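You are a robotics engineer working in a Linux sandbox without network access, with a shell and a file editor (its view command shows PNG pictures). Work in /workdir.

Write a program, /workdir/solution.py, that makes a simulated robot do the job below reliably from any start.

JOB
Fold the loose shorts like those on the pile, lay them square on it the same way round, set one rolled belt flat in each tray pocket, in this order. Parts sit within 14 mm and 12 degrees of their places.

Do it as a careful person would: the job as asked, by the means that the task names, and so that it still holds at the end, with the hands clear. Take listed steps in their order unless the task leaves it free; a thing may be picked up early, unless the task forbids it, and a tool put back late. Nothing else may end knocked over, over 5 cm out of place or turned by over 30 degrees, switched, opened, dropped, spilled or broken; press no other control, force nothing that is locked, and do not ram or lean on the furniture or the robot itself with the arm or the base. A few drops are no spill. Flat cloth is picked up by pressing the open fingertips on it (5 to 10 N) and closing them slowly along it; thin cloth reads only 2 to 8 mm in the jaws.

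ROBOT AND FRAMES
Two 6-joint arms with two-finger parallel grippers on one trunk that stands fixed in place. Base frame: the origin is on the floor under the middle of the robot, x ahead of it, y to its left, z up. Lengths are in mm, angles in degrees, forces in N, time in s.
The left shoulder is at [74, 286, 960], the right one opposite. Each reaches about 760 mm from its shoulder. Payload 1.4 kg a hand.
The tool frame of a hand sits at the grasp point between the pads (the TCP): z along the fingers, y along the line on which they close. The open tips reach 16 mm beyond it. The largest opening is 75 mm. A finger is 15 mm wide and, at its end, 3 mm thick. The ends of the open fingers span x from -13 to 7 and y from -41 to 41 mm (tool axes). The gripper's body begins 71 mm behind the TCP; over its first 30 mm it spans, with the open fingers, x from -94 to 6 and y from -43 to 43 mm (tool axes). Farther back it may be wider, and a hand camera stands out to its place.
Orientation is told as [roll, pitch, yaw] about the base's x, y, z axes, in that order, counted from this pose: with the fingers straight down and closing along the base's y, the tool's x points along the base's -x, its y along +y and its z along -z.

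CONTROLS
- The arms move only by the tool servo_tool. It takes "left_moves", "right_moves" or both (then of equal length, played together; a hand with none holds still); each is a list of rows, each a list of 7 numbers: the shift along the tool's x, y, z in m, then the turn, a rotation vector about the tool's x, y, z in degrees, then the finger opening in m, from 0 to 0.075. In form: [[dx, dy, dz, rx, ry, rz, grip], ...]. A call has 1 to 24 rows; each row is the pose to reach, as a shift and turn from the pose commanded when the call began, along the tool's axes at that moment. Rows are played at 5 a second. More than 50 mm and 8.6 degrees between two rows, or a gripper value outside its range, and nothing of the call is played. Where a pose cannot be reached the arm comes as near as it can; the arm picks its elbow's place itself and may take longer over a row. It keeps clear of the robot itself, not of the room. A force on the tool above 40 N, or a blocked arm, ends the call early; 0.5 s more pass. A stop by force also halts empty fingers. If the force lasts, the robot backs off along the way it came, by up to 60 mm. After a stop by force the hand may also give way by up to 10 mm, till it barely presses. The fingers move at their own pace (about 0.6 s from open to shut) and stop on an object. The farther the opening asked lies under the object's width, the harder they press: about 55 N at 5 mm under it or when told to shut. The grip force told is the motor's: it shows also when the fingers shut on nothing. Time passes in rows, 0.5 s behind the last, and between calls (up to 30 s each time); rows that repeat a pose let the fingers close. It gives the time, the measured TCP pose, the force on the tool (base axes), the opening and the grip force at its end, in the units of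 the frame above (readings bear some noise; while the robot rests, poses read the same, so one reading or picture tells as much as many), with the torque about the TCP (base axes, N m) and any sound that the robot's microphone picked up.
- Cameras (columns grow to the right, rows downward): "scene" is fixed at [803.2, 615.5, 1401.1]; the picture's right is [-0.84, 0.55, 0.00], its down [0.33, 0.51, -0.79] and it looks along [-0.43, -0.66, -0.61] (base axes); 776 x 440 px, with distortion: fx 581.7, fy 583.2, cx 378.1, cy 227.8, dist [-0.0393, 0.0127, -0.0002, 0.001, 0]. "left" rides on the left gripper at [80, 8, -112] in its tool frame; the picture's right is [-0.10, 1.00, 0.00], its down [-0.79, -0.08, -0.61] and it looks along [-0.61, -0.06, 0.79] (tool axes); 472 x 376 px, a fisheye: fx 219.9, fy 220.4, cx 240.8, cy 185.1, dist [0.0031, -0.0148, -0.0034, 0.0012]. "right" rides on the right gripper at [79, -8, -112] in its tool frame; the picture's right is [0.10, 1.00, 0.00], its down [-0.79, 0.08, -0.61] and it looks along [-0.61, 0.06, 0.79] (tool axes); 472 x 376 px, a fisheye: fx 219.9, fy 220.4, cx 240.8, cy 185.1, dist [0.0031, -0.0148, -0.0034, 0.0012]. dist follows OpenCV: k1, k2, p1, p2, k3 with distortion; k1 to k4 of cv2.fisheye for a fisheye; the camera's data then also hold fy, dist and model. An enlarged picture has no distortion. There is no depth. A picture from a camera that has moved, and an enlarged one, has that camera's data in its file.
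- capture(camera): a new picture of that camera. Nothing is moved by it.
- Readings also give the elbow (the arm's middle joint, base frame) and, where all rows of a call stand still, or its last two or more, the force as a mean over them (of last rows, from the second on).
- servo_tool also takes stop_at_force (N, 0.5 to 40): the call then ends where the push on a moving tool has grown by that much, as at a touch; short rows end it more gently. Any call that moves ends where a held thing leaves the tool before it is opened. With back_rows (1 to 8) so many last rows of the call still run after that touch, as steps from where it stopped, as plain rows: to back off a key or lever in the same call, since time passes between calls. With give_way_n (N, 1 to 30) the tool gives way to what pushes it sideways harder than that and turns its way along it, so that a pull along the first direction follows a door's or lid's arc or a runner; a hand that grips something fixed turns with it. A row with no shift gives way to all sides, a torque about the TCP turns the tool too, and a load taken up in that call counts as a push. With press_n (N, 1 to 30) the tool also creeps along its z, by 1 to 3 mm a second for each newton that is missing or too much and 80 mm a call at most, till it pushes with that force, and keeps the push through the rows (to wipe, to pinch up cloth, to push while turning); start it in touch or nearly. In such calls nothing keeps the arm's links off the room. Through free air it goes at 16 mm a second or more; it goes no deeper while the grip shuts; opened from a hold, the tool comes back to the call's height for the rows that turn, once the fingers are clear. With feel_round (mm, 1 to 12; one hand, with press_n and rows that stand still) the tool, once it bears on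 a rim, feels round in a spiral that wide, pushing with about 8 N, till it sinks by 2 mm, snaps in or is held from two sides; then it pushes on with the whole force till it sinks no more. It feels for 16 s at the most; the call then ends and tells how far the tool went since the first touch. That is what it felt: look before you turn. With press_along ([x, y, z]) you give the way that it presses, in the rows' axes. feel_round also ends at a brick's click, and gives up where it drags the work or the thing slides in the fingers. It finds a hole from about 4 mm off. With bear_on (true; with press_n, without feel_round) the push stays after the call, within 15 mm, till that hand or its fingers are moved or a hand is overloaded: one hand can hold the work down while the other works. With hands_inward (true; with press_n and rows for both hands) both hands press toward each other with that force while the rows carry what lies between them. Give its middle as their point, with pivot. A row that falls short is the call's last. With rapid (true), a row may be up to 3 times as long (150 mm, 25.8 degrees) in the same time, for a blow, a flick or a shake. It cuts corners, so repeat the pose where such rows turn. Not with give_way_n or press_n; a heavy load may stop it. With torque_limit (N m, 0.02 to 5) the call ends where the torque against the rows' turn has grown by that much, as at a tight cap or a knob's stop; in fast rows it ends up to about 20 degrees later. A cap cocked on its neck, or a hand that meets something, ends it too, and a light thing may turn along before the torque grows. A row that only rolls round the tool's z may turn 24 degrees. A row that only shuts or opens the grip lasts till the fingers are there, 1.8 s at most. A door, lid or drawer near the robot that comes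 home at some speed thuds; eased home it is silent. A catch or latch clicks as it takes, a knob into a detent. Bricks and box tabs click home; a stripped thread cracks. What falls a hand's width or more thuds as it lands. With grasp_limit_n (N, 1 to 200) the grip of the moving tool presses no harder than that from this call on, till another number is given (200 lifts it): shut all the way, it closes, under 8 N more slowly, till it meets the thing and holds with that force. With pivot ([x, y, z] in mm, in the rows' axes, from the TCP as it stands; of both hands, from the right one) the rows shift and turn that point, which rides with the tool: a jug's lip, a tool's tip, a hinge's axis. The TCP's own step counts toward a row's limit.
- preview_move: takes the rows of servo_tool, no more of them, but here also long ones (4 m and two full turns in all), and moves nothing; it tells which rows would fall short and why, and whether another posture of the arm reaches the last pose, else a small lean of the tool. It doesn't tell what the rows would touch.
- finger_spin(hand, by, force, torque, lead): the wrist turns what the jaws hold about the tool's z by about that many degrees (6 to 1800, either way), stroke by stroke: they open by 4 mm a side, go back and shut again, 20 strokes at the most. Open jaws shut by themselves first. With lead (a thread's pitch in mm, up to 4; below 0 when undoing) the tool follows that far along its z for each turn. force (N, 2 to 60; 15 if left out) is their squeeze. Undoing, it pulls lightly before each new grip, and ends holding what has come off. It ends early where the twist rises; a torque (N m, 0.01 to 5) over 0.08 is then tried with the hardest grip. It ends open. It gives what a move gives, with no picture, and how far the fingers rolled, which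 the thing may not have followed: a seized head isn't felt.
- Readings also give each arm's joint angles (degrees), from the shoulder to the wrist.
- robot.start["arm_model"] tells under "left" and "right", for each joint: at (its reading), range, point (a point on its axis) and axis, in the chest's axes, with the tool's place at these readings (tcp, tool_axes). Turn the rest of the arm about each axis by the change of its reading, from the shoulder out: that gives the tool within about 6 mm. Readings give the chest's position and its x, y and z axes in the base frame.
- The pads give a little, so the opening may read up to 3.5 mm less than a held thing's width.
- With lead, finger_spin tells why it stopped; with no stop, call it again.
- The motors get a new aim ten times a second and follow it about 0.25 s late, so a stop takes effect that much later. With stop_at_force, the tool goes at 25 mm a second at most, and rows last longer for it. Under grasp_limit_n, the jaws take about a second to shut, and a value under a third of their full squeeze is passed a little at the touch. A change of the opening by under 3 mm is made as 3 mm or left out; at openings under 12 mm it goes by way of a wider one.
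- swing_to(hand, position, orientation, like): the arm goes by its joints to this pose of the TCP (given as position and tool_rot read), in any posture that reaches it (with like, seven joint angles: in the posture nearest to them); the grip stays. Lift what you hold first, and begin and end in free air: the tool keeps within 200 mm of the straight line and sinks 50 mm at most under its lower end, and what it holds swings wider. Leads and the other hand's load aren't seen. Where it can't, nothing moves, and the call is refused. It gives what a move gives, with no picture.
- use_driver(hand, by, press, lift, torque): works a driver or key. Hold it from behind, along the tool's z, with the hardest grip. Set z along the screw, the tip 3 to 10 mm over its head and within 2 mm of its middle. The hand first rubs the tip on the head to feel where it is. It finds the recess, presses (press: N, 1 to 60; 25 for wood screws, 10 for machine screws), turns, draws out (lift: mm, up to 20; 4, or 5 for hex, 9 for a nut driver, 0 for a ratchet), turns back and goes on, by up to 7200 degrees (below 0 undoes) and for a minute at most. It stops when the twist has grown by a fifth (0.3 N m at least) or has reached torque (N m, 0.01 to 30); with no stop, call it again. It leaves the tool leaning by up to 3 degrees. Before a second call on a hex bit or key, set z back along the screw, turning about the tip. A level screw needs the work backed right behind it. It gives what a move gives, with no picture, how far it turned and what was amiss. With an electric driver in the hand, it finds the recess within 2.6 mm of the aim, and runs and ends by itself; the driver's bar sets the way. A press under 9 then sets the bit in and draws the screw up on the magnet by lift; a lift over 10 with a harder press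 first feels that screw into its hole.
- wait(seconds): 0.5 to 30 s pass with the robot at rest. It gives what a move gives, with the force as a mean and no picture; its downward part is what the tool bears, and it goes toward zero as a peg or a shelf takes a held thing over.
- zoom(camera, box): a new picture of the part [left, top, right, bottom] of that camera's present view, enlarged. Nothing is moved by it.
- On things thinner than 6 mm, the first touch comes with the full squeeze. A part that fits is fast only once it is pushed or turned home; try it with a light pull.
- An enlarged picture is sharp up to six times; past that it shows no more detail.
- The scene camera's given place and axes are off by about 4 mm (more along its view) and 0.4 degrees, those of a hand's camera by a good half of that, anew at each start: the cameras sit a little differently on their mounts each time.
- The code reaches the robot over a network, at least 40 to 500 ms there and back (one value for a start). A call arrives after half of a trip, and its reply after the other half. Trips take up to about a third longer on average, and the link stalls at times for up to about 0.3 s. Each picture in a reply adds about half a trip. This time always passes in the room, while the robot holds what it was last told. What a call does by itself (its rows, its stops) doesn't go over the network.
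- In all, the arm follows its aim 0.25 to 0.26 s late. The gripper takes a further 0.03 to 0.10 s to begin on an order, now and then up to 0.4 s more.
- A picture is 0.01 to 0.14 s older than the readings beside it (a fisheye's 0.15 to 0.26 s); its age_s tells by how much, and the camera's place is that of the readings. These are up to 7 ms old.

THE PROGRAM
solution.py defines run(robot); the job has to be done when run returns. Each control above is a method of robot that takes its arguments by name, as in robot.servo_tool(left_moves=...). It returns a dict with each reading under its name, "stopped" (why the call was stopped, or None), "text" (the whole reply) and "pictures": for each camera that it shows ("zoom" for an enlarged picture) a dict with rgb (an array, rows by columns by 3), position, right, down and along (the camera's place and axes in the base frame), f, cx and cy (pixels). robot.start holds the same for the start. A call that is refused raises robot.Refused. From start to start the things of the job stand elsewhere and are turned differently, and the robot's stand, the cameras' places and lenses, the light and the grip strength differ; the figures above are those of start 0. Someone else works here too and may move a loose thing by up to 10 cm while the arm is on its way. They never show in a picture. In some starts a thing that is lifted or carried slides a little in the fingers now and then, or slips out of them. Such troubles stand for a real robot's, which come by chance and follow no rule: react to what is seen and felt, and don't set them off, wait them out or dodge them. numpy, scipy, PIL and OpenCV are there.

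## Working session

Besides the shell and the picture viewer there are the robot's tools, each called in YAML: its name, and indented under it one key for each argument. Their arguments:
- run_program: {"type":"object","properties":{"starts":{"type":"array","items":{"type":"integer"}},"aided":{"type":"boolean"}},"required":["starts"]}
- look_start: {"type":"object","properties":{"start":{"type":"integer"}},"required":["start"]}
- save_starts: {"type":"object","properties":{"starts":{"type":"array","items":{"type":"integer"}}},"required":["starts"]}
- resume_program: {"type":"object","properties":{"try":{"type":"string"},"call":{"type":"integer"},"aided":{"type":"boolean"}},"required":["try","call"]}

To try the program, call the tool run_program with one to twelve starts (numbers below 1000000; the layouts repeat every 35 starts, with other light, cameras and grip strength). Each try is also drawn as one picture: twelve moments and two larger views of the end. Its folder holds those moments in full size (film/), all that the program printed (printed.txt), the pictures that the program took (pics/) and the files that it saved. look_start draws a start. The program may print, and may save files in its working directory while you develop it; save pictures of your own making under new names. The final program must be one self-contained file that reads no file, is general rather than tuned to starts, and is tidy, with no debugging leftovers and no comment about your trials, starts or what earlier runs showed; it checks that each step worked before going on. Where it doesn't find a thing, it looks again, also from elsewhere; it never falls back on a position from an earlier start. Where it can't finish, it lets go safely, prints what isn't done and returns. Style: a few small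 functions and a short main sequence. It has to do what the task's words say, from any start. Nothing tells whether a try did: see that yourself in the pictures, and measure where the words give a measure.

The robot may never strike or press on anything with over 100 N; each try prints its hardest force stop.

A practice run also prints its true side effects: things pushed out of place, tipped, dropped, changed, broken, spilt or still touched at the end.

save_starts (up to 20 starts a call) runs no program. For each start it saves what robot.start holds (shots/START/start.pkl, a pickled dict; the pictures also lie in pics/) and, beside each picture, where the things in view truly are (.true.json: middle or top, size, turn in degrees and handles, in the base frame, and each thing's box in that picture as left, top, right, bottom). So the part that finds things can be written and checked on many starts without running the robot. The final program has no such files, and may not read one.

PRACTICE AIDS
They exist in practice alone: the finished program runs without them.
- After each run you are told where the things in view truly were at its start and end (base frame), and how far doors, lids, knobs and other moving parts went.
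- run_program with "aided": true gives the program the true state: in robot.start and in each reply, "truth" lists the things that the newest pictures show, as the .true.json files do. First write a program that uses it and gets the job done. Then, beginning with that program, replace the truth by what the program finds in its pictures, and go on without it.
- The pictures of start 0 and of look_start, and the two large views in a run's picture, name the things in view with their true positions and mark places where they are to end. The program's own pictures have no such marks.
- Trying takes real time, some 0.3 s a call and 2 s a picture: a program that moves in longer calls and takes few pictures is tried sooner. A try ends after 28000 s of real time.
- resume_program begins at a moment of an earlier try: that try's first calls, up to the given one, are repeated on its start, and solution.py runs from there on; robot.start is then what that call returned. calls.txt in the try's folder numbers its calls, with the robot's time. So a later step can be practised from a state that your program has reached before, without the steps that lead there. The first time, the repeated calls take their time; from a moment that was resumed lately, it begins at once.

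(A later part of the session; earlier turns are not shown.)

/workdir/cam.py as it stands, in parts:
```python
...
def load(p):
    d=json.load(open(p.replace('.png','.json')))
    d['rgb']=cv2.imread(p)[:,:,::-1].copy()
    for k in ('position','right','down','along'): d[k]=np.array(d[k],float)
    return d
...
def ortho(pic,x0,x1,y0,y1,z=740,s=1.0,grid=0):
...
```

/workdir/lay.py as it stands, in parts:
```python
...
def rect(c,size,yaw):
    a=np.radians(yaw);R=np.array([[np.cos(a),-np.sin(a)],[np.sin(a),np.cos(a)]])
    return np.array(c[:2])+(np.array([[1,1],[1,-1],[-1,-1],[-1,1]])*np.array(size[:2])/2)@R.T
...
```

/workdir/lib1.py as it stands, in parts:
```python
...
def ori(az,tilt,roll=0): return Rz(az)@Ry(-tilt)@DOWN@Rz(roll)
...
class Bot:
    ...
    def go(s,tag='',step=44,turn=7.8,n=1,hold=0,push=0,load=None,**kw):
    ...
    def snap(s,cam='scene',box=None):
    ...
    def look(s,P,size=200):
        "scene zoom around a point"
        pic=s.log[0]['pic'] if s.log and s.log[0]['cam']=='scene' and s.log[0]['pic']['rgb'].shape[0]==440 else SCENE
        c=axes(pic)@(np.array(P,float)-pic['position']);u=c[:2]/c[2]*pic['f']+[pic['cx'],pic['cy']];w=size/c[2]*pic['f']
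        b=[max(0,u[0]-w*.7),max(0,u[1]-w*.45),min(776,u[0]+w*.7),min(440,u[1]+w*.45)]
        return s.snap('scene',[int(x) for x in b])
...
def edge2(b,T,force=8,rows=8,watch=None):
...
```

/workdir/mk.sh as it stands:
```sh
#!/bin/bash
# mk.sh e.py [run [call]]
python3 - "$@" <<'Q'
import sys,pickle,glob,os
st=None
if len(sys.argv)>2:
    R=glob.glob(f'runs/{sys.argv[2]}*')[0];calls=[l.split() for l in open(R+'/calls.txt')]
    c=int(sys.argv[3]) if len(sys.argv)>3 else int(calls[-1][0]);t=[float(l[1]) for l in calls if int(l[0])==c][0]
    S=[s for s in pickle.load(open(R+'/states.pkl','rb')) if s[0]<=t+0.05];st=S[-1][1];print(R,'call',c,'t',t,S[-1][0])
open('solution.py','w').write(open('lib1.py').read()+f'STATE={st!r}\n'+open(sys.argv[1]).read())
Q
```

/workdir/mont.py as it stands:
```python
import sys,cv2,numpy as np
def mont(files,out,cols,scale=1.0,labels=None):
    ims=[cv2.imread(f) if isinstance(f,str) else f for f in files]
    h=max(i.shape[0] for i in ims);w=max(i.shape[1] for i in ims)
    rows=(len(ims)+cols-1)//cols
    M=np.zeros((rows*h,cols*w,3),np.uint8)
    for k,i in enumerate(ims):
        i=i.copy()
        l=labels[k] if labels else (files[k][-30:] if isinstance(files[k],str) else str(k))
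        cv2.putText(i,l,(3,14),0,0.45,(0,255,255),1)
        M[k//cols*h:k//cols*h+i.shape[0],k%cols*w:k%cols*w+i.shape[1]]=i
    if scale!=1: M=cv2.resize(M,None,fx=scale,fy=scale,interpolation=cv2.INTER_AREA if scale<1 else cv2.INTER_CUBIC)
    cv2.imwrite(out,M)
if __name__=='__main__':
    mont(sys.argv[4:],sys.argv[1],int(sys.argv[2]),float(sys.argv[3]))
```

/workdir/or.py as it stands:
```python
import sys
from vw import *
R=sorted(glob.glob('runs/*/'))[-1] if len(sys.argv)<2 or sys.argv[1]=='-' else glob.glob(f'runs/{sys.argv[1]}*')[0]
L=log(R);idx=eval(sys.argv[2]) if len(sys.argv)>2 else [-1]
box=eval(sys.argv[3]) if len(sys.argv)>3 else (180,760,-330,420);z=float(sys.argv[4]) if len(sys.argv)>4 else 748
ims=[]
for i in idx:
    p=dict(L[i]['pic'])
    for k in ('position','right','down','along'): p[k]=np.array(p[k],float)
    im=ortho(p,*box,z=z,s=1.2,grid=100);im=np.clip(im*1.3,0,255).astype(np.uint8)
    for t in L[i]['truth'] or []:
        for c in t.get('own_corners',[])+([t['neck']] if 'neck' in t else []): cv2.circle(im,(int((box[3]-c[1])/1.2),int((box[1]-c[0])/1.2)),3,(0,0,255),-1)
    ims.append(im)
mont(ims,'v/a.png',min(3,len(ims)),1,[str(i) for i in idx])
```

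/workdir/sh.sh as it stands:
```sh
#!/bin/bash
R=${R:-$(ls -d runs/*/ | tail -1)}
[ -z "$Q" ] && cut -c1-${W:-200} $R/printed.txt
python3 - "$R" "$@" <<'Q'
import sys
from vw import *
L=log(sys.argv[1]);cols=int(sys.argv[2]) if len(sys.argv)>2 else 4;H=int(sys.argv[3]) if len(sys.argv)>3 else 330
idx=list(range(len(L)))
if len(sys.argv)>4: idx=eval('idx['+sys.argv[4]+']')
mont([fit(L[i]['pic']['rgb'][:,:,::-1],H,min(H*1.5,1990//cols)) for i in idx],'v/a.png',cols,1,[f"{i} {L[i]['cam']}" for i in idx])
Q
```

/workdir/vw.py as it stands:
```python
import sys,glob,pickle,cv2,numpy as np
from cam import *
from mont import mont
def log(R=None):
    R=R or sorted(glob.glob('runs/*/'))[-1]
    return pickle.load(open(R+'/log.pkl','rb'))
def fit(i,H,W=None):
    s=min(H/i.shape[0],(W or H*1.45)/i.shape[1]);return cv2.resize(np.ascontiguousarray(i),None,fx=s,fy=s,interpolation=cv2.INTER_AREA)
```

View /workdir/v/a.png

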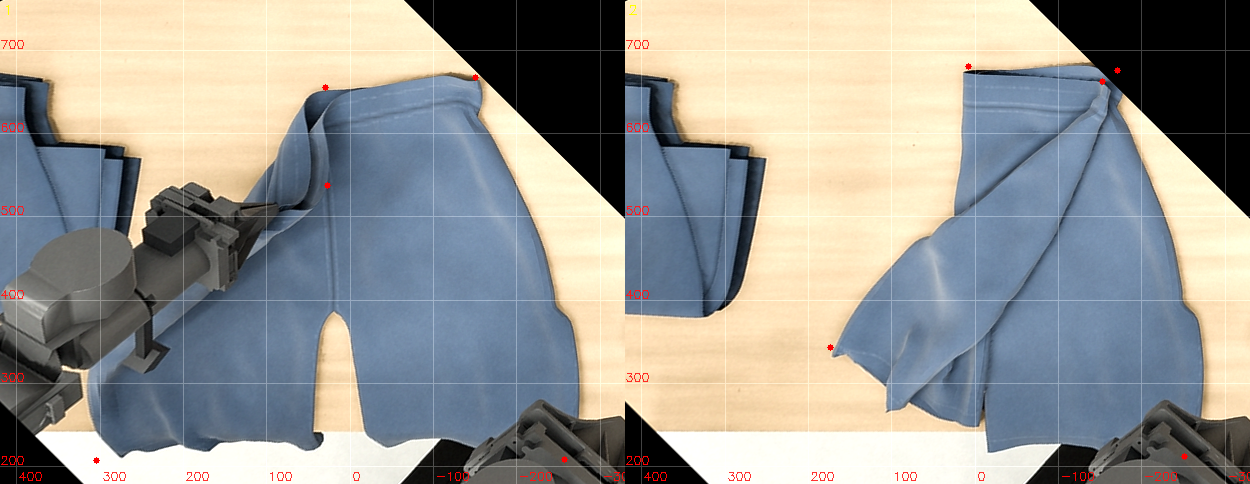

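```bash
cd /workdir; cat > e26.py <<'Q'
def run(robot):
    b=Bot(robot)
    M=[660,-2,741];A=[652,-155,741]
    RM=ori(-18,44);RA=ori(8,32)
    edge2(b,dict(left=(M,RM,56,[0,1,0],12),right=(A,RA,64,[0,-1,0],16)),watch=None)
    yc=-20
    def both(x,z,t,w=78): return ([x,yc+w,z],ori(-30,t)),([x,yc-w,z],ori(30,t))
    P=[both(610,870,45),both(440,1100,55),both(300,1250,70),both(215,1240,70)]
    b.go(left=[p[0] for p in P[:1]],right=[p[1] for p in P[:1]],step=30,load=1,tag='up')
    b.go(left=[p[0] for p in P[1:3]],right=[p[1] for p in P[1:3]],step=35,load=1.8,hold=2,tag='hang');b.look([300,yc,1000],500)
    P=[both(215,1240,70),both(430,990,40),both(650,790,40),both(680,765,42)]
    b.go(left=[p[0] for p in P[:1]],right=[p[1] for p in P[:1]],step=25,hold=3);b.look([230,yc,1000],500)
    b.go(left=[p[0] for p in P[1:]],right=[p[1] for p in P[1:]],step=35,load=0,hold=1,tag='laid');b.look([450,yc,740],450)
    b.go(left=(None,None,25),right=(None,None,25),n=1,hold=1)
    b.go(left=[([675,yc+85,850],None),([450,330,1000],ori(-20,25))],right=[([675,yc-85,850],None),([300,-450,1000],ori(0,15))])
    b.look([450,yc,740],450)
Q
./mk.sh e26.py 040
```

```text
runs/040_start5 call 45 t 90.2 89.9
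```

resume_program:
  try: "040_start5"
  call: 45
  aided: true

```text
start 5: the program ran to its end; ended at 138 s after 17 calls; force stops 0; side effects: none; picture: runs/041_start5/film.png
truly, at the start (base frame, mm): blue work shorts middle [489.0, 44.0, 773.0], its own corners (two of the hem, then the upper outer ends) [[443.0, 60.0, 741.0], [441.0, -54.0, 741.0], [548.0, -76.0, 747.0], [583.0, 44.0, 742.0]], the middle of its top edge [511.0, -30.0, 741.0], 18% lying open; orange tray middle [680.0, -356.0, 751.0], turned -85.0 degrees; rolled belt middle [352.0, -369.0, 758.0], turned -151.0 degrees; rolled belt middle [323.0, -481.0, 758.0], turned -66.0 degrees; rolled belt middle [530.0, -169.0, 758.0], turned -95.0 degrees; rolled belt middle [359.0, -256.0, 758.0], turned -165.0 degrees; clip body middle [320.0, -560.0, 759.0], turned -86.0 degrees; clip body middle [405.0, -564.0, 759.0], turned -97.0 degrees; clip body middle [490.0, -568.0, 759.0], turned -81.0 degrees; lot tag middle [565.0, -560.0, 759.0], turned -82.0 degrees
truly, at the end (base frame, mm): blue work shorts middle [477.0, -39.0, 748.0], its own corners (two of the hem, then the upper outer ends) [[221.0, -133.0, 747.0], [319.0, -178.0, 742.0], [711.0, -104.0, 755.0], [693.0, -81.0, 761.0]], the middle of its top edge [711.0, 65.0, 743.0], 50% lying open; orange tray middle [680.0, -356.0, 751.0], turned -85.0 degrees; rolled belt middle [352.0, -369.0, 758.0], turned -151.0 degrees; rolled belt middle [323.0, -481.0, 758.0], turned -66.0 degrees; rolled belt middle [519.0, -452.0, 758.0], turned -128.0 degrees; rolled belt middle [428.0, -453.0, 758.0], turned 165.0 degrees; folded work shorts middle [532.0, 429.0, 764.0], turned -93.0 degrees; clip body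 middle [320.0, -560.0, 759.0], turned -86.0 degrees; folded work shorts middle [523.0, 420.0, 748.0], turned -95.0 degrees; clip body middle [405.0, -564.0, 759.0], turned -97.0 degrees; clip body middle [490.0, -568.0, 759.0], turned -81.0 degrees; lot tag middle [565.0, -560.0, 759.0], turned -82.0 degrees
press t=100.0 l p=[645.3   7.  751.6] e=[-4.9  3.2 -8.7] re=[ 1.1  1.2 -0.1] F=[-0.1, -0.4, 6.7] w=55.9 q=[25 74 44 14 86 12]
press t=100.0 r p=[ 643.7 -159.6  762.1] e=[-0.4 -0.1 -1.6] re=[ 0.2 -0.1  0.3] F=[-1.0, 0.5, 7.7] w=63.7 q=[10 69 50 27 79 10]
pinch t=108.8 l p=[642.5   5.5 750.1] e=[ -7.7   1.7 -10.2] re=[0.6 1.9 0.1] F=[0.2, -0.2, 7.0] w=8.3 q=[25 74 44 14 86 13]
pinch t=108.8 r p=[ 641.9 -161.9  757.9] e=[-2.2 -2.4 -5.8] re=[ 0.   0.7 -0.1] F=[0.9, 0.5, 8.2] w=7.8 q=[ 9 69 50 28 80 11]
raise t=111.0 l p=[646.4   3.2 774.4] e=[-3.8 -0.6 -5.9] re=[0.1 1.  0.1] F=[10.1, -4.6, -2.0] w=8.1 q=[25 72 44 16 86 13]
raise t=111.0 r p=[ 639.9 -160.8  771. ] e=[ -4.2  -1.3 -12.7] re=[0.7 1.  0.1] F=[-0.1, 0.6, -0.6] w=3.6 q=[ 9 68 50 30 79 11]
up t=112.7 l p=[611.4  53.8 868. ] e=[ 1.4 -4.2 -2. ] re=[-0.9 -0.2 -0.2] F=[4.7, -2.7, -1.7] w=8.1 q=[23 47 71 13 84 -5]
up t=112.7 r p=[610.8 -94.5 872. ] e=[0.8 3.5 2. ] re=[ 1.1  0.2 -0.6] F=[-0.8, -0.4, -1.1] w=3.4 q=[18 46 72 16 83 -5]
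hang t=117.0 l p=[ 298.2   57.7 1253.8] e=[-1.8 -0.3  3.8] re=[-1.2 -1.1  0.1] F=[1.0, 0.1, -2.9] w=7.8 q=[ 56 -19  82  44 115   8]
hang t=117.0 r p=[ 299.7  -96.9 1251.5] e=[-0.3  1.1  1.5] re=[0.6 0.2 0.1] F=[0.7, 0.4, -2.1] w=3.4 q=[ 48 -19  80  51 108   8]
   T [[251, -126, 787], [335, -157, 800], [326, -86, 1271], [322, -68, 1257]] neck [326.0, 51.0, 1250.0] open 0.09 top 1271.0
   T [[176, -137, 780], [255, -142, 790], [240, -81, 1261], [235, -64, 1247]] neck [244.0, 50.0, 1238.0] open 0.1 top 1261.0
laid t=125.7 l p=[685.2  56.  776.4] e=[ 5.2 -2.  11.4] re=[-1.  -3.1  0.5] F=[-11.4, 4.6, 1.9] w=8.1 q=[20 80 27 24 84 -7]
laid t=125.7 r p=[671.6 -91.4 770. ] e=[-8.4  6.6  5. ] re=[0.7 0.9 0.1] F=[9.8, 3.8, -0.5] w=3.4 q=[17 76 37 26 82 -7]
   T [[220, -133, 747], [318, -177, 742], [702, -90, 771], [693, -70, 760]] neck [708.0, 52.0, 753.0] open 0.49 top 786.0
   T [[221, -133, 747], [319, -178, 742], [711, -104, 755], [693, -81, 761]] neck [711.0, 65.0, 743.0] open 0.5 top 785.0
```

```bash
cd /workdir; Q=1 ./sh.sh 4 400
```

```text
(no output)
```

View /workdir/v/a.png

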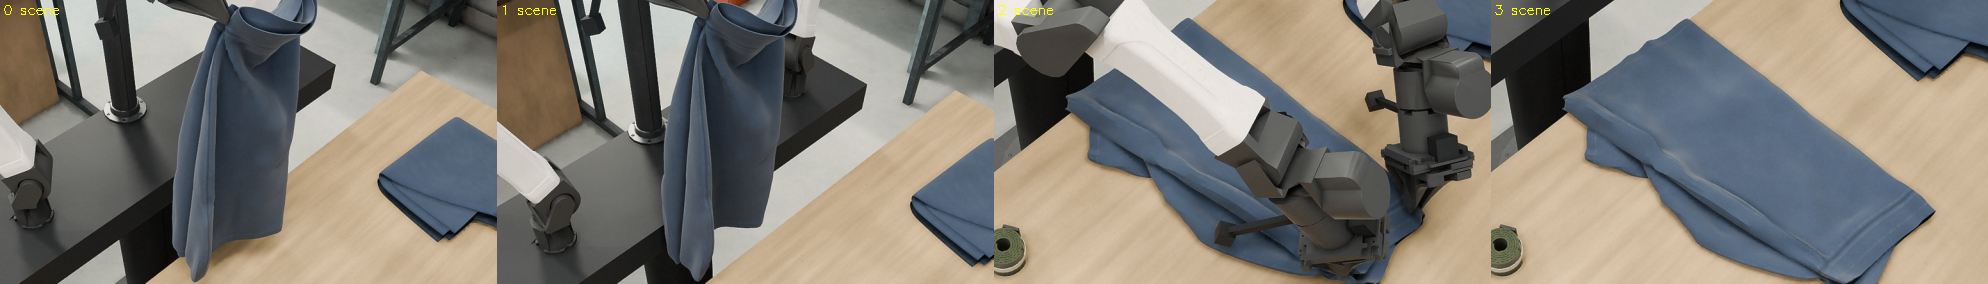

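```bash
cd /workdir; python3 or.py - [3] "(180,760,-330,220)"; cp v/a.png v/b.png; python3 - <<'Q'
from vw import *
L=log();b=cv2.imread('v/b.png')
mont([fit(L[1]['pic']['rgb'][:,:,::-1],483,760),b],'v/a.png',2,1,['',''])
Q
```

```text
(no output)
```

View /workdir/v/a.png

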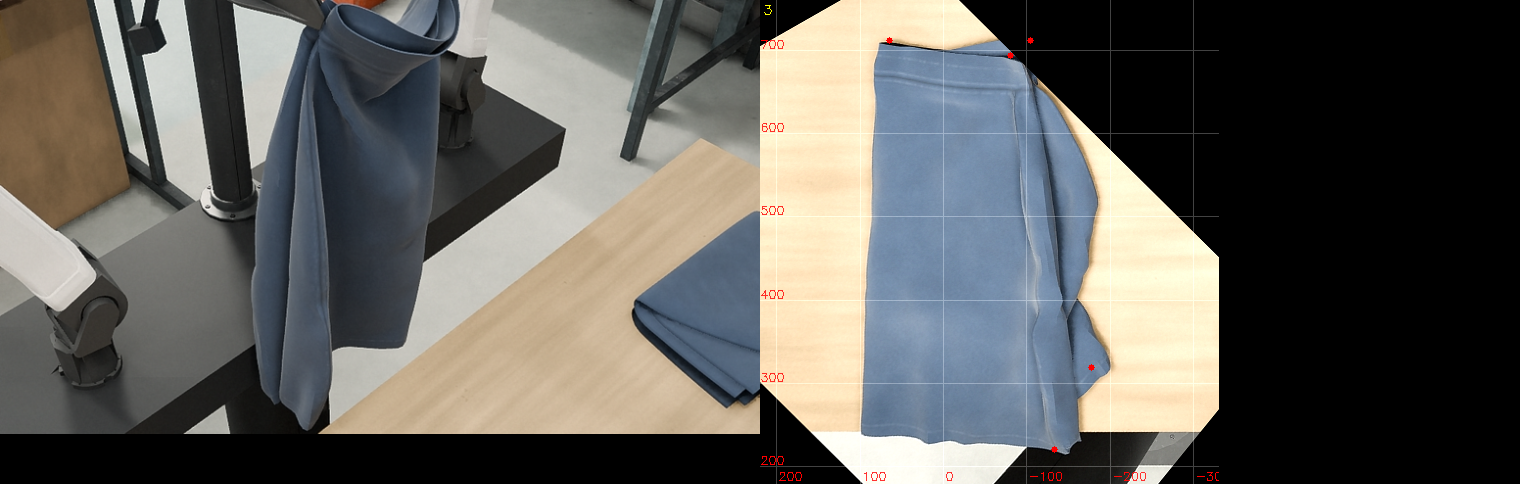

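```bash
cd /workdir; python3 - <<'Q'
from vw import *
import json
from lay import rect
ims=[]
for R,i in (('runs/033_start5',3),):
    L=log(R);p=dict(L[i]['pic'])
    for k in ('position','right','down','along'): p[k]=np.array(p[k],float)
    box=(350,730,220,640);s=0.6
    im=ortho(p,*box,z=770,s=s,grid=50);im=np.clip(im*1.5,0,255).astype(np.uint8)
    for t in L[i]['truth']:
        if 'folded' in t['name']:
            print(t);c=rect(t['centre'],t['size'],t['yaw'])
            cv2.polylines(im,[np.c_[(box[3]-c[:,1])/s,(box[1]-c[:,0])/s].astype(np.int32)],True,(0,0,255) if t['centre'][2]>760 else (0,255,0),1)
    ims.append(im)
f=cv2.imread('runs/033_start5/film.png');print(f.shape)
ims.append(fit(f[int(f.shape[0]*0.58):],633,1290))
h=max(i.shape[0] for i in ims);cv2.imwrite('v/a.png',np.hstack([np.pad(i,((0,h-i.shape[0]),(0,0),(0,0))) for i in ims]))
Q
```

```text
{'name': 'folded work shorts', 'centre': [532.0, 429.0, 764.0], 'size': [317.0, 278.0, 16.0], 'yaw': -93.0, 'tilt': 0, 'foot_top_z': [756.0, 772.0]}
{'name': 'folded work shorts', 'centre': [523.0, 420.0, 748.0], 'size': [317.0, 278.0, 16.0], 'yaw': -95.0, 'tilt': 0, 'foot_top_z': [737.0, 758.0]}
(1000, 1280, 3)
```

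View /workdir/v/a.png

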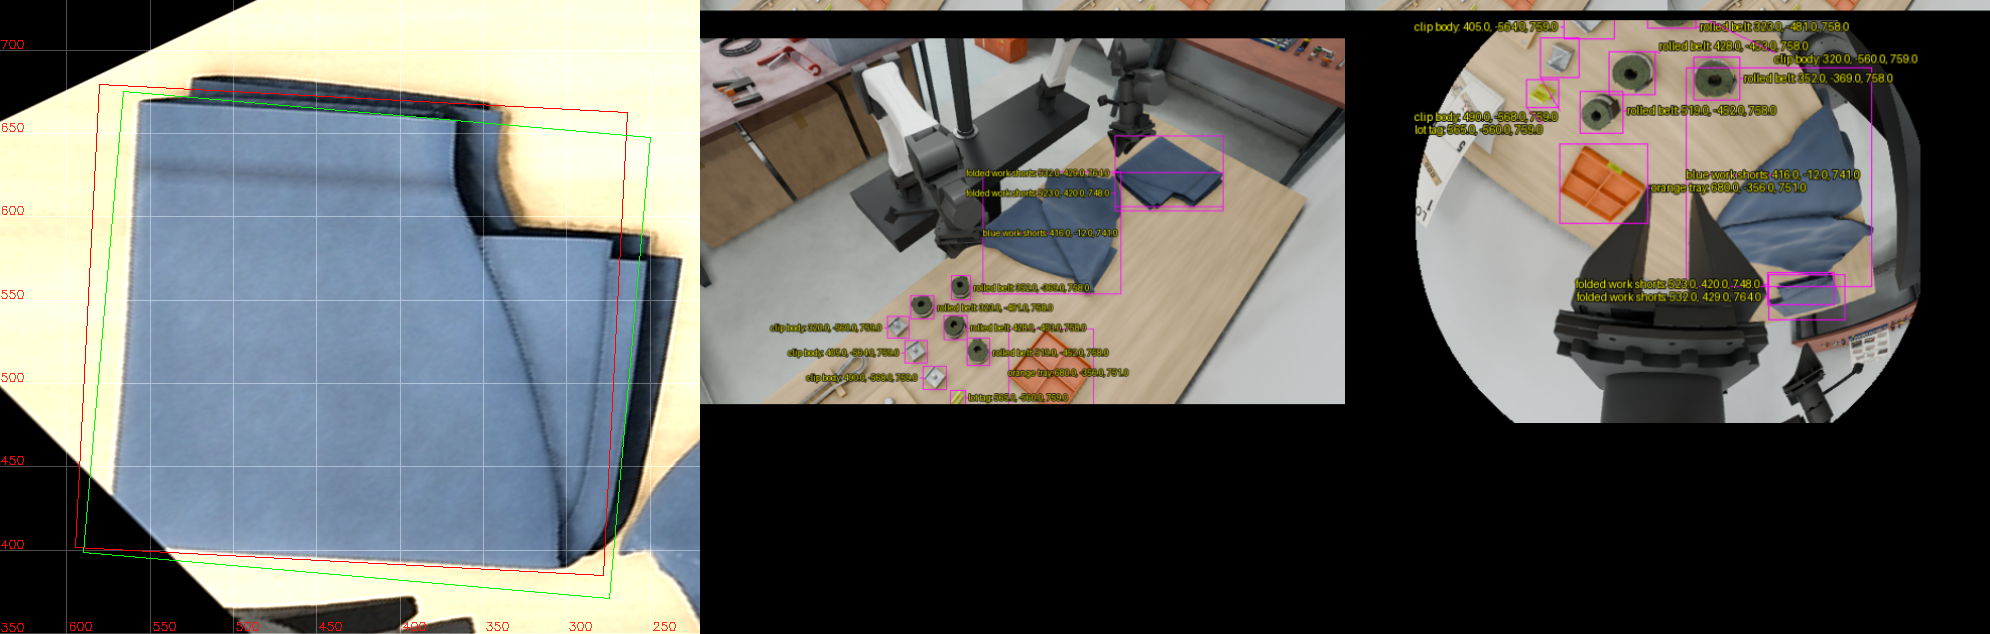

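```bash
cd /workdir; cat > e27.py <<'Q'
def run(robot):
    b=Bot(robot)
    C=[442,74,741];S=[440,-142,741]
    edge2(b,dict(left=(C,ori(-10,12),50,[0,1,0],10),right=(S,ori(8,12),75,[0,-1,0],17)),watch=None)
    yc=-30
    def both(x,z,t,w=108): return ([x,yc+w,z],ori(-20,t)),([x,yc-w,z],ori(20,t))
    P=[both(470,900,25),both(560,1030,42),both(650,1050,50)]
    b.go(left=[p[0] for p in P],right=[p[1] for p in P],step=30,load=1.8,hold=4,tag='hang');b.look([640,yc,900],400);b.snap('left')
    P=[both(640,1015,48),both(570,975,42),both(380,790,18),both(340,772,15)]
    b.go(left=[p[0] for p in P],right=[p[1] for p in P],step=25,load=0,hold=1,tag='laid');b.look([450,yc,740],400)
    b.go(right=(None,None,25),n=1,hold=1)
    b.go(right=[([335,yc-115,850],None),([300,-450,1000],ori(0,15))])
    b.look([450,yc,740],400)
Q
./mk.sh e27.py 041
```

```text
runs/041_start5 call 62 t 137.6 137.2
```

resume_program:
  try: "041_start5"
  call: 62
  aided: true

```text
start 5: the program ran to its end; ended at 168 s after 14 calls; force stops 0; side effects: work shorts is still touched; picture: runs/042_start5/film.png
truly, at the start (base frame, mm): blue work shorts middle [489.0, 44.0, 773.0], its own corners (two of the hem, then the upper outer ends) [[443.0, 60.0, 741.0], [441.0, -54.0, 741.0], [548.0, -76.0, 747.0], [583.0, 44.0, 742.0]], the middle of its top edge [511.0, -30.0, 741.0], 18% lying open; orange tray middle [680.0, -356.0, 751.0], turned -85.0 degrees; rolled belt middle [352.0, -369.0, 758.0], turned -151.0 degrees; rolled belt middle [323.0, -481.0, 758.0], turned -66.0 degrees; rolled belt middle [530.0, -169.0, 758.0], turned -95.0 degrees; rolled belt middle [359.0, -256.0, 758.0], turned -165.0 degrees; clip body middle [320.0, -560.0, 759.0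], turned -86.0 degrees; clip body middle [405.0, -564.0, 759.0], turned -97.0 degrees; clip body middle [490.0, -568.0, 759.0], turned -81.0 degrees; lot tag middle [565.0, -560.0, 759.0], turned -82.0 degrees
truly, at the end (base frame, mm): blue work shorts middle [445.0, -53.0, 753.0], its own corners (two of the hem, then the upper outer ends) [[446.0, -152.0, 742.0], [423.0, -240.0, 753.0], [600.0, -139.0, 748.0], [599.0, -94.0, 768.0]], the middle of its top edge [610.0, 48.0, 742.0], 33% lying open; orange tray middle [680.0, -356.0, 751.0], turned -85.0 degrees; rolled belt middle [352.0, -369.0, 758.0], turned -151.0 degrees; rolled belt middle [323.0, -481.0, 758.0], turned -66.0 degrees; rolled belt middle [519.0, -452.0, 758.0], turned -128.0 degrees; rolled belt middle [428.0, -453.0, 758.0], turned 165.0 degrees; clip body middle [320.0, -560.0, 759.0], turned -86.0 degrees; clip body middle [405.0, -564.0, 759.0], turned -97.0 degrees; clip body middle [490.0, -568.0, 759.0], turned -81.0 degrees; lot tag middle [565.0, -560.0, 759.0], turned -82.0 degrees; folded work shorts middle [523.0, 420.0, 748.0], turned -95.0 degrees; folded work shorts middle [532.0, 429.0, 764.0], turned -93.0 degrees
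press t=145.9 l p=[436.4  81.  755.9] e=[-2.9  3.3 -6. ] re=[1.  0.5 0.2] F=[-0.2, -0.5, 6.9] w=49.9 q=[26 44 94 24 83 17]
press t=145.9 r p=[ 433.9 -145.1  764.9] e=[-3.3  0.9 -0.4] re=[-0.4 -0.3  0.1] F=[-1.7, -0.9, 9.7] w=74.9 q=[ 17  41 100  25  81  13]
pinch t=150.4 l p=[433.4  81.2 752.6] e=[-5.9  3.5 -9.3] re=[1.4 0.9 0.1] F=[1.0, -0.4, 4.2] w=2.1 q=[26 44 94 24 83 17]
pinch t=150.4 r p=[ 432.1 -141.2  761.8] e=[-5.1  4.8 -3.5] re=[0.7 0.4 0.2] F=[-0.5, 0.0, 6.0] w=5.2 q=[ 17  42 100  24  80  13]
raise t=152.1 l p=[437.3  77.3 776.5] e=[-2.  -0.3 -5.5] re=[0.2 0.3 0.1] F=[-1.1, 0.0, -1.2] w=2.1 q=[26 42 93 27 82 17]
raise t=152.1 r p=[ 432.8 -140.8  779.4] e=[-4.4  5.2 -6. ] re=[ 1.1  0.6 -0.1] F=[-0.9, 0.8, -0.5] w=4.7 q=[17 39 99 28 79 13]
hang t=156.8 l p=[ 648.4   78.5 1061. ] e=[-1.6  0.5 11. ] re=[-2.7 -5.7  0.1] F=[-3.5, 1.0, -1.9] w=2.1 q=[21 47 32 40 90  0]
hang t=156.8 r p=[ 647.1 -132.1 1057.4] e=[-2.9  5.9  7.4] re=[ 1.5 -1.6 -0.2] F=[0.5, 0.9, -0.4] w=4.7 q=[15 50 26 51 87  0]
   T [[587, -144, 861], [664, -173, 882], [696, -139, 839], [714, -104, 873]] neck [681.0, 45.0, 828.0] open 0.13 top 1087.0
   T [[589, -144, 860], [665, -174, 882], [713, -139, 840], [730, -103, 875]] neck [699.0, 46.0, 829.0] open 0.14 top 1087.0
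laid t=162.8 l p=[344.5  74.4 771. ] e=[ 4.5 -3.6 -1. ] re=[-0.8 -0.7  0.2] F=[2.0, -1.0, -1.4] w=2.1 q=[ 38  29 117  15  94  17]
laid t=162.8 r p=[ 348.6 -127.6  777.1] e=[ 8.6 10.4  5.1] re=[ 1.9 -1.7 -0.4] F=[2.7, 1.0, 1.0] w=4.7 q=[ 30  26 122  15  93  12]
   T [[446, -152, 742], [423, -239, 753], [600, -139, 748], [599, -94, 767]] neck [610.0, 48.0, 742.0] open 0.32 top 794.0
   T [[446, -152, 742], [423, -240, 753], [600, -139, 748], [599, -94, 768]] neck [610.0, 48.0, 742.0] open 0.33 top 802.0
```

```bash
cd /workdir; Q=1 ./sh.sh 4 400
```

```text
(no output)
```

View /workdir/v/a.png

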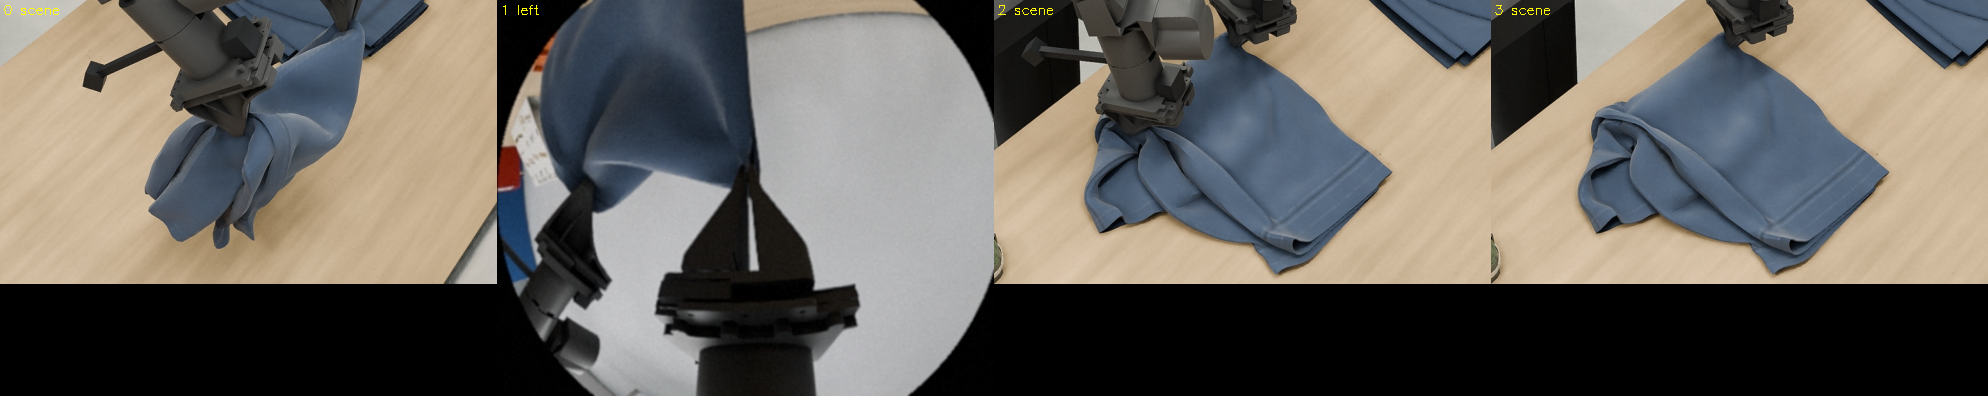

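```bash
cd /workdir; cat > e28.py <<'Q'
def run(robot):
    b=Bot(robot)
    b.go(left=[([340,130,785],ori(-20,15)),([370,230,815],ori(-20,15)),([440,330,820],ori(-25,18))],step=22,load=0.5,hold=1,tag='a');b.look([480,250,760],450)
    b.go(left=[([490,420,815],ori(-20,18)),([490,500,810],ori(-10,20))],step=22,hold=1,tag='b');b.look([500,380,760],450)
    b.go(left=[([460,560,800],ori(0,18)),([405,585,795],ori(10,15))],step=22,hold=1,tag='c',load=0)
    b.go(left=(None,None,25),n=1,hold=1)
    b.go(left=[([395,590,880],None),([300,650,1000],ori(30,15))])
    b.look([520,420,760],400)
    for t in b.log[-1]['truth']:
        if 'folded' in t['name'] or 'own_corners' in t: print(t)
Q
./mk.sh e28.py 042
```

```text
runs/042_start5 call 76 t 168.0 167.6
```

resume_program:
  try: "042_start5"
  call: 76
  aided: true

```text
start 5: the program ran to its end; ended at 183 s after 8 calls; force stops 0; side effects: none; picture: runs/043_start5/film.png
truly, at the start (base frame, mm): blue work shorts middle [489.0, 44.0, 773.0], its own corners (two of the hem, then the upper outer ends) [[443.0, 60.0, 741.0], [441.0, -54.0, 741.0], [548.0, -76.0, 747.0], [583.0, 44.0, 742.0]], the middle of its top edge [511.0, -30.0, 741.0], 18% lying open; orange tray middle [680.0, -356.0, 751.0], turned -85.0 degrees; rolled belt middle [352.0, -369.0, 758.0], turned -151.0 degrees; rolled belt middle [323.0, -481.0, 758.0], turned -66.0 degrees; rolled belt middle [530.0, -169.0, 758.0], turned -95.0 degrees; rolled belt middle [359.0, -256.0, 758.0], turned -165.0 degrees; clip body middle [320.0, -560.0, 759.0], turned -86.0 degrees; clip body middle [405.0, -564.0, 759.0], turned -97.0 degrees; clip body middle [490.0, -568.0, 759.0], turned -81.0 degrees; lot tag middle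 [565.0, -560.0, 759.0], turned -82.0 degrees
truly, at the end (base frame, mm): blue work shorts middle [454.0, 387.0, 777.0], its own corners (two of the hem, then the upper outer ends) [[397.0, 254.0, 742.0], [345.0, 214.0, 752.0], [559.0, 247.0, 784.0], [573.0, 309.0, 800.0]], the middle of its top edge [649.0, 411.0, 774.0], 33% lying open; orange tray middle [680.0, -356.0, 751.0], turned -85.0 degrees; rolled belt middle [352.0, -369.0, 758.0], turned -151.0 degrees; rolled belt middle [323.0, -481.0, 758.0], turned -66.0 degrees; rolled belt middle [519.0, -452.0, 758.0], turned -128.0 degrees; rolled belt middle [428.0, -453.0, 758.0], turned 165.0 degrees; clip body middle [320.0, -560.0, 759.0], turned -86.0 degrees; clip body middle [405.0, -564.0, 759.0], turned -97.0 degrees; clip body middle [490.0, -568.0, 759.0], turned -81.0 degrees; lot tag middle [565.0, -560.0, 759.0], turned -82.0 degrees; folded work shorts middle [532.0, 430.0, 764.0], turned -93.0 degrees; folded work shorts middle [523.0, 420.0, 748.0], turned -95.0 degrees
a t=172.0 l p=[438.1 325.2 817.6] e=[-1.9 -4.8 -2.4] re=[-0.7  0.3  0.2] F=[-2.2, -1.8, -0.1] w=2.1 q=[ -4  24 111  25  81 -28]
   T [[368, 68, 742], [297, 13, 753], [501, -4, 749], [525, 42, 769]] neck [619.0, 140.0, 742.0] open 0.33 top 822.0
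b t=175.4 l p=[484.9 486.4 806.7] e=[ -5.1 -13.6  -3.3] re=[-2.2  0.6 -0.9] F=[-3.1, -2.7, -1.2] w=2.1 q=[-24  42  84  35  77 -34]
   T [[381, 203, 741], [316, 173, 752], [528, 150, 752], [560, 194, 767]] neck [655.0, 286.0, 741.0] open 0.32 top 813.0
c t=178.4 l p=[412.7 571.1 791.5] e=[  7.7 -13.9  -3.5] re=[-2.4 -1.5 -1.5] F=[4.1, 0.7, 0.7] w=2.1 q=[-38  42  88  34  80 -29]
   T [[397, 254, 742], [345, 214, 752], [559, 247, 784], [573, 309, 800]] neck [649.0, 411.0, 774.0] open 0.33 top 816.0
{'name': 'blue work shorts', 'centre': [454.0, 387.0, 777.0], 'corners': [[413.0, 566.0, 780.0], [309.0, 248.0, 761.0], [559.0, 247.0, 784.0], [662.0, 434.0, 786.0]], 'top_z': 816.0, 'own_corners': [[397.0, 254.0, 742.0], [345.0, 214.0, 752.0], [559.0, 247.0, 784.0], [573.0, 309.0, 800.0]], 'lies_open': 0.33, 'neck': [649.0, 411.0, 774.0]}
{'name': 'folded work shorts', 'centre': [532.0, 430.0, 764.0], 'size': [317.0, 278.0, 16.0], 'yaw': -93.0, 'tilt': 0, 'foot_top_z': [756.0, 772.0]}
{'name': 'folded work shorts', 'centre': [523.0, 420.0, 748.0], 'size': [317.0, 278.0, 16.0], 'yaw': -95.0, 'tilt': 0, 'foot_top_z': [737.0, 758.0]}
```

```bash
cd /workdir; Q=1 ./sh.sh 3 420
```

```text
(no output)
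```

View /workdir/v/a.png

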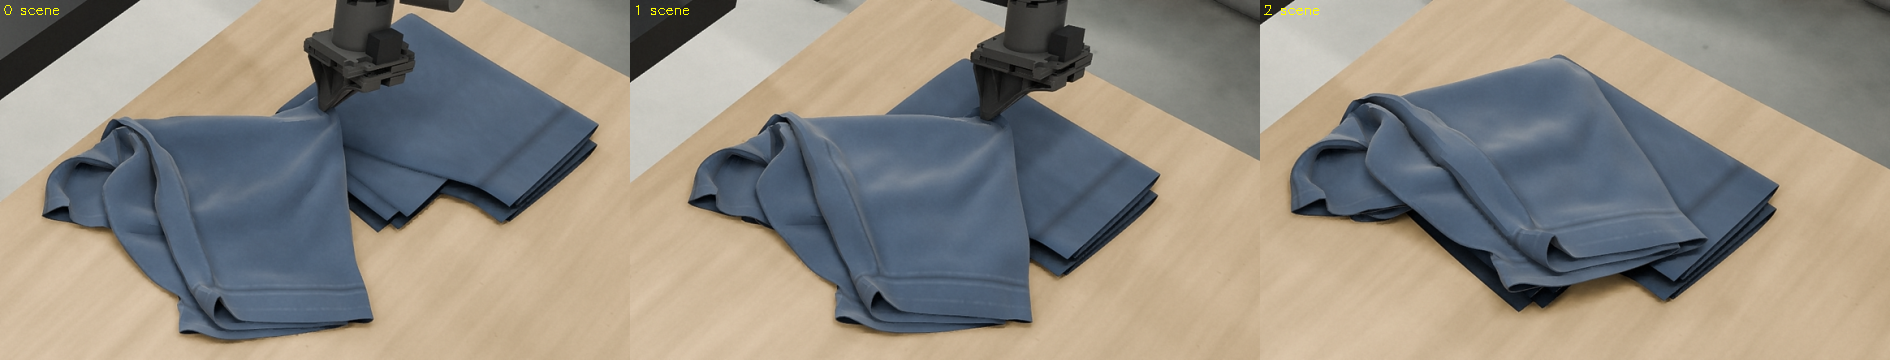

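```bash
cd /workdir; cat > e29.py <<'Q'
def run(robot):
    b=Bot(robot)
    yc=-15;X=680
    b.load['left']=1.8;b.load['right']=1.8
    def both(x,z,t): return ([x,yc+182,z],ori(-15,t)),([x,yc-182,z],ori(15,t,-75))
    P=[both(300,1260,75),both(200,1235,70),both(420,990,35),both(X-30,790,35),both(X,762,35)]
    b.go(left=[([420,130,1380],ori(-35,95)),P[0][0],P[1][0]],right=[([380,-90,1200],ori(30,70,-45)),P[0][1],P[1][1]],step=30)
    b.go(left=[p[0] for p in P[2:]],right=[p[1] for p in P[2:]],step=35,load=0,hold=1,tag='laid')
    b.go(left=(None,None,25),right=(None,None,25),n=1,hold=1)
    b.go(left=[([X+5,yc+178,850],None),([400,330,1000],ori(0,15))],right=[([X+15,yc-178,850],None),([300,-450,1000],ori(0,15,0))])
    b.look([450,yc,740],600)
Q
./mk.sh e29.py 024 30
```

```text
runs/024_start5 call 30 t 60.1 60.1
```

resume_program:
  try: "024_start5"
  call: 30
  aided: true

```text
start 5: the program ran to its end; ended at 76 s after 5 calls; force stops 0; side effects: none; picture: runs/044_start5/film.png
truly, at the start (base frame, mm): blue work shorts middle [489.0, 44.0, 773.0], its own corners (two of the hem, then the upper outer ends) [[443.0, 60.0, 741.0], [441.0, -54.0, 741.0], [548.0, -76.0, 747.0], [583.0, 44.0, 742.0]], the middle of its top edge [511.0, -30.0, 741.0], 18% lying open; orange tray middle [680.0, -356.0, 751.0], turned -85.0 degrees; rolled belt middle [352.0, -369.0, 758.0], turned -151.0 degrees; rolled belt middle [323.0, -481.0, 758.0], turned -66.0 degrees; rolled belt middle [530.0, -169.0, 758.0], turned -95.0 degrees; rolled belt middle [359.0, -256.0, 758.0], turned -165.0 degrees; clip body middle [320.0, -560.0, 759.0], turned -86.0 degrees; clip body middle [405.0, -564.0, 759.0], turned -97.0 degrees; clip body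 middle [490.0, -568.0, 759.0], turned -81.0 degrees; lot tag middle [565.0, -560.0, 759.0], turned -82.0 degrees
truly, at the end (base frame, mm): blue work shorts middle [459.0, -15.0, 744.0], its own corners (two of the hem, then the upper outer ends) [[226.0, 260.0, 755.0], [230.0, -302.0, 755.0], [688.0, -201.0, 756.0], [687.0, 160.0, 748.0]], the middle of its top edge [679.0, -16.0, 742.0], 92% lying open; orange tray middle [680.0, -356.0, 751.0], turned -85.0 degrees; rolled belt middle [352.0, -369.0, 758.0], turned -151.0 degrees; rolled belt middle [323.0, -481.0, 758.0], turned -66.0 degrees; rolled belt middle [519.0, -452.0, 758.0], turned -128.0 degrees; rolled belt middle [428.0, -453.0, 758.0], turned 165.0 degrees; clip body middle [320.0, -560.0, 759.0], turned -86.0 degrees; folded work shorts middle [532.0, 429.0, 764.0], turned -93.0 degrees; clip body middle [405.0, -564.0, 759.0], turned -97.0 degrees; folded work shorts middle [523.0, 420.0, 748.0], turned -95.0 degrees; clip body middle [490.0, -568.0, 759.0], turned -81.0 degrees; lot tag middle [565.0, -560.0, 759.0], turned -82.0 degrees
laid t=69.5 l p=[682.3 158.2 771.1] e=[ 2.3 -8.8  9.1] re=[-1.6 -1.2 -0.9] F=[-12.3, 1.7, 0.6] w=2.6 q=[12 77 30 33 87 -2]
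laid t=69.5 r p=[ 673.  -181.4  763.5] e=[-7.  15.6  1.5] re=[1.4 0.6 0.8] F=[-5.1, 1.3, 1.2] w=1.8 q=[ 14  67  58  20  89 -73]
   T [[226, 260, 755], [230, -302, 755], [688, -201, 756], [687, 160, 748]] neck [679.0, -16.0, 742.0] open 0.92 top 766.0
```

```bash
cd /workdir; python3 or.py - [0] "(180,760,-350,350)"
```

```text
(no output)
```

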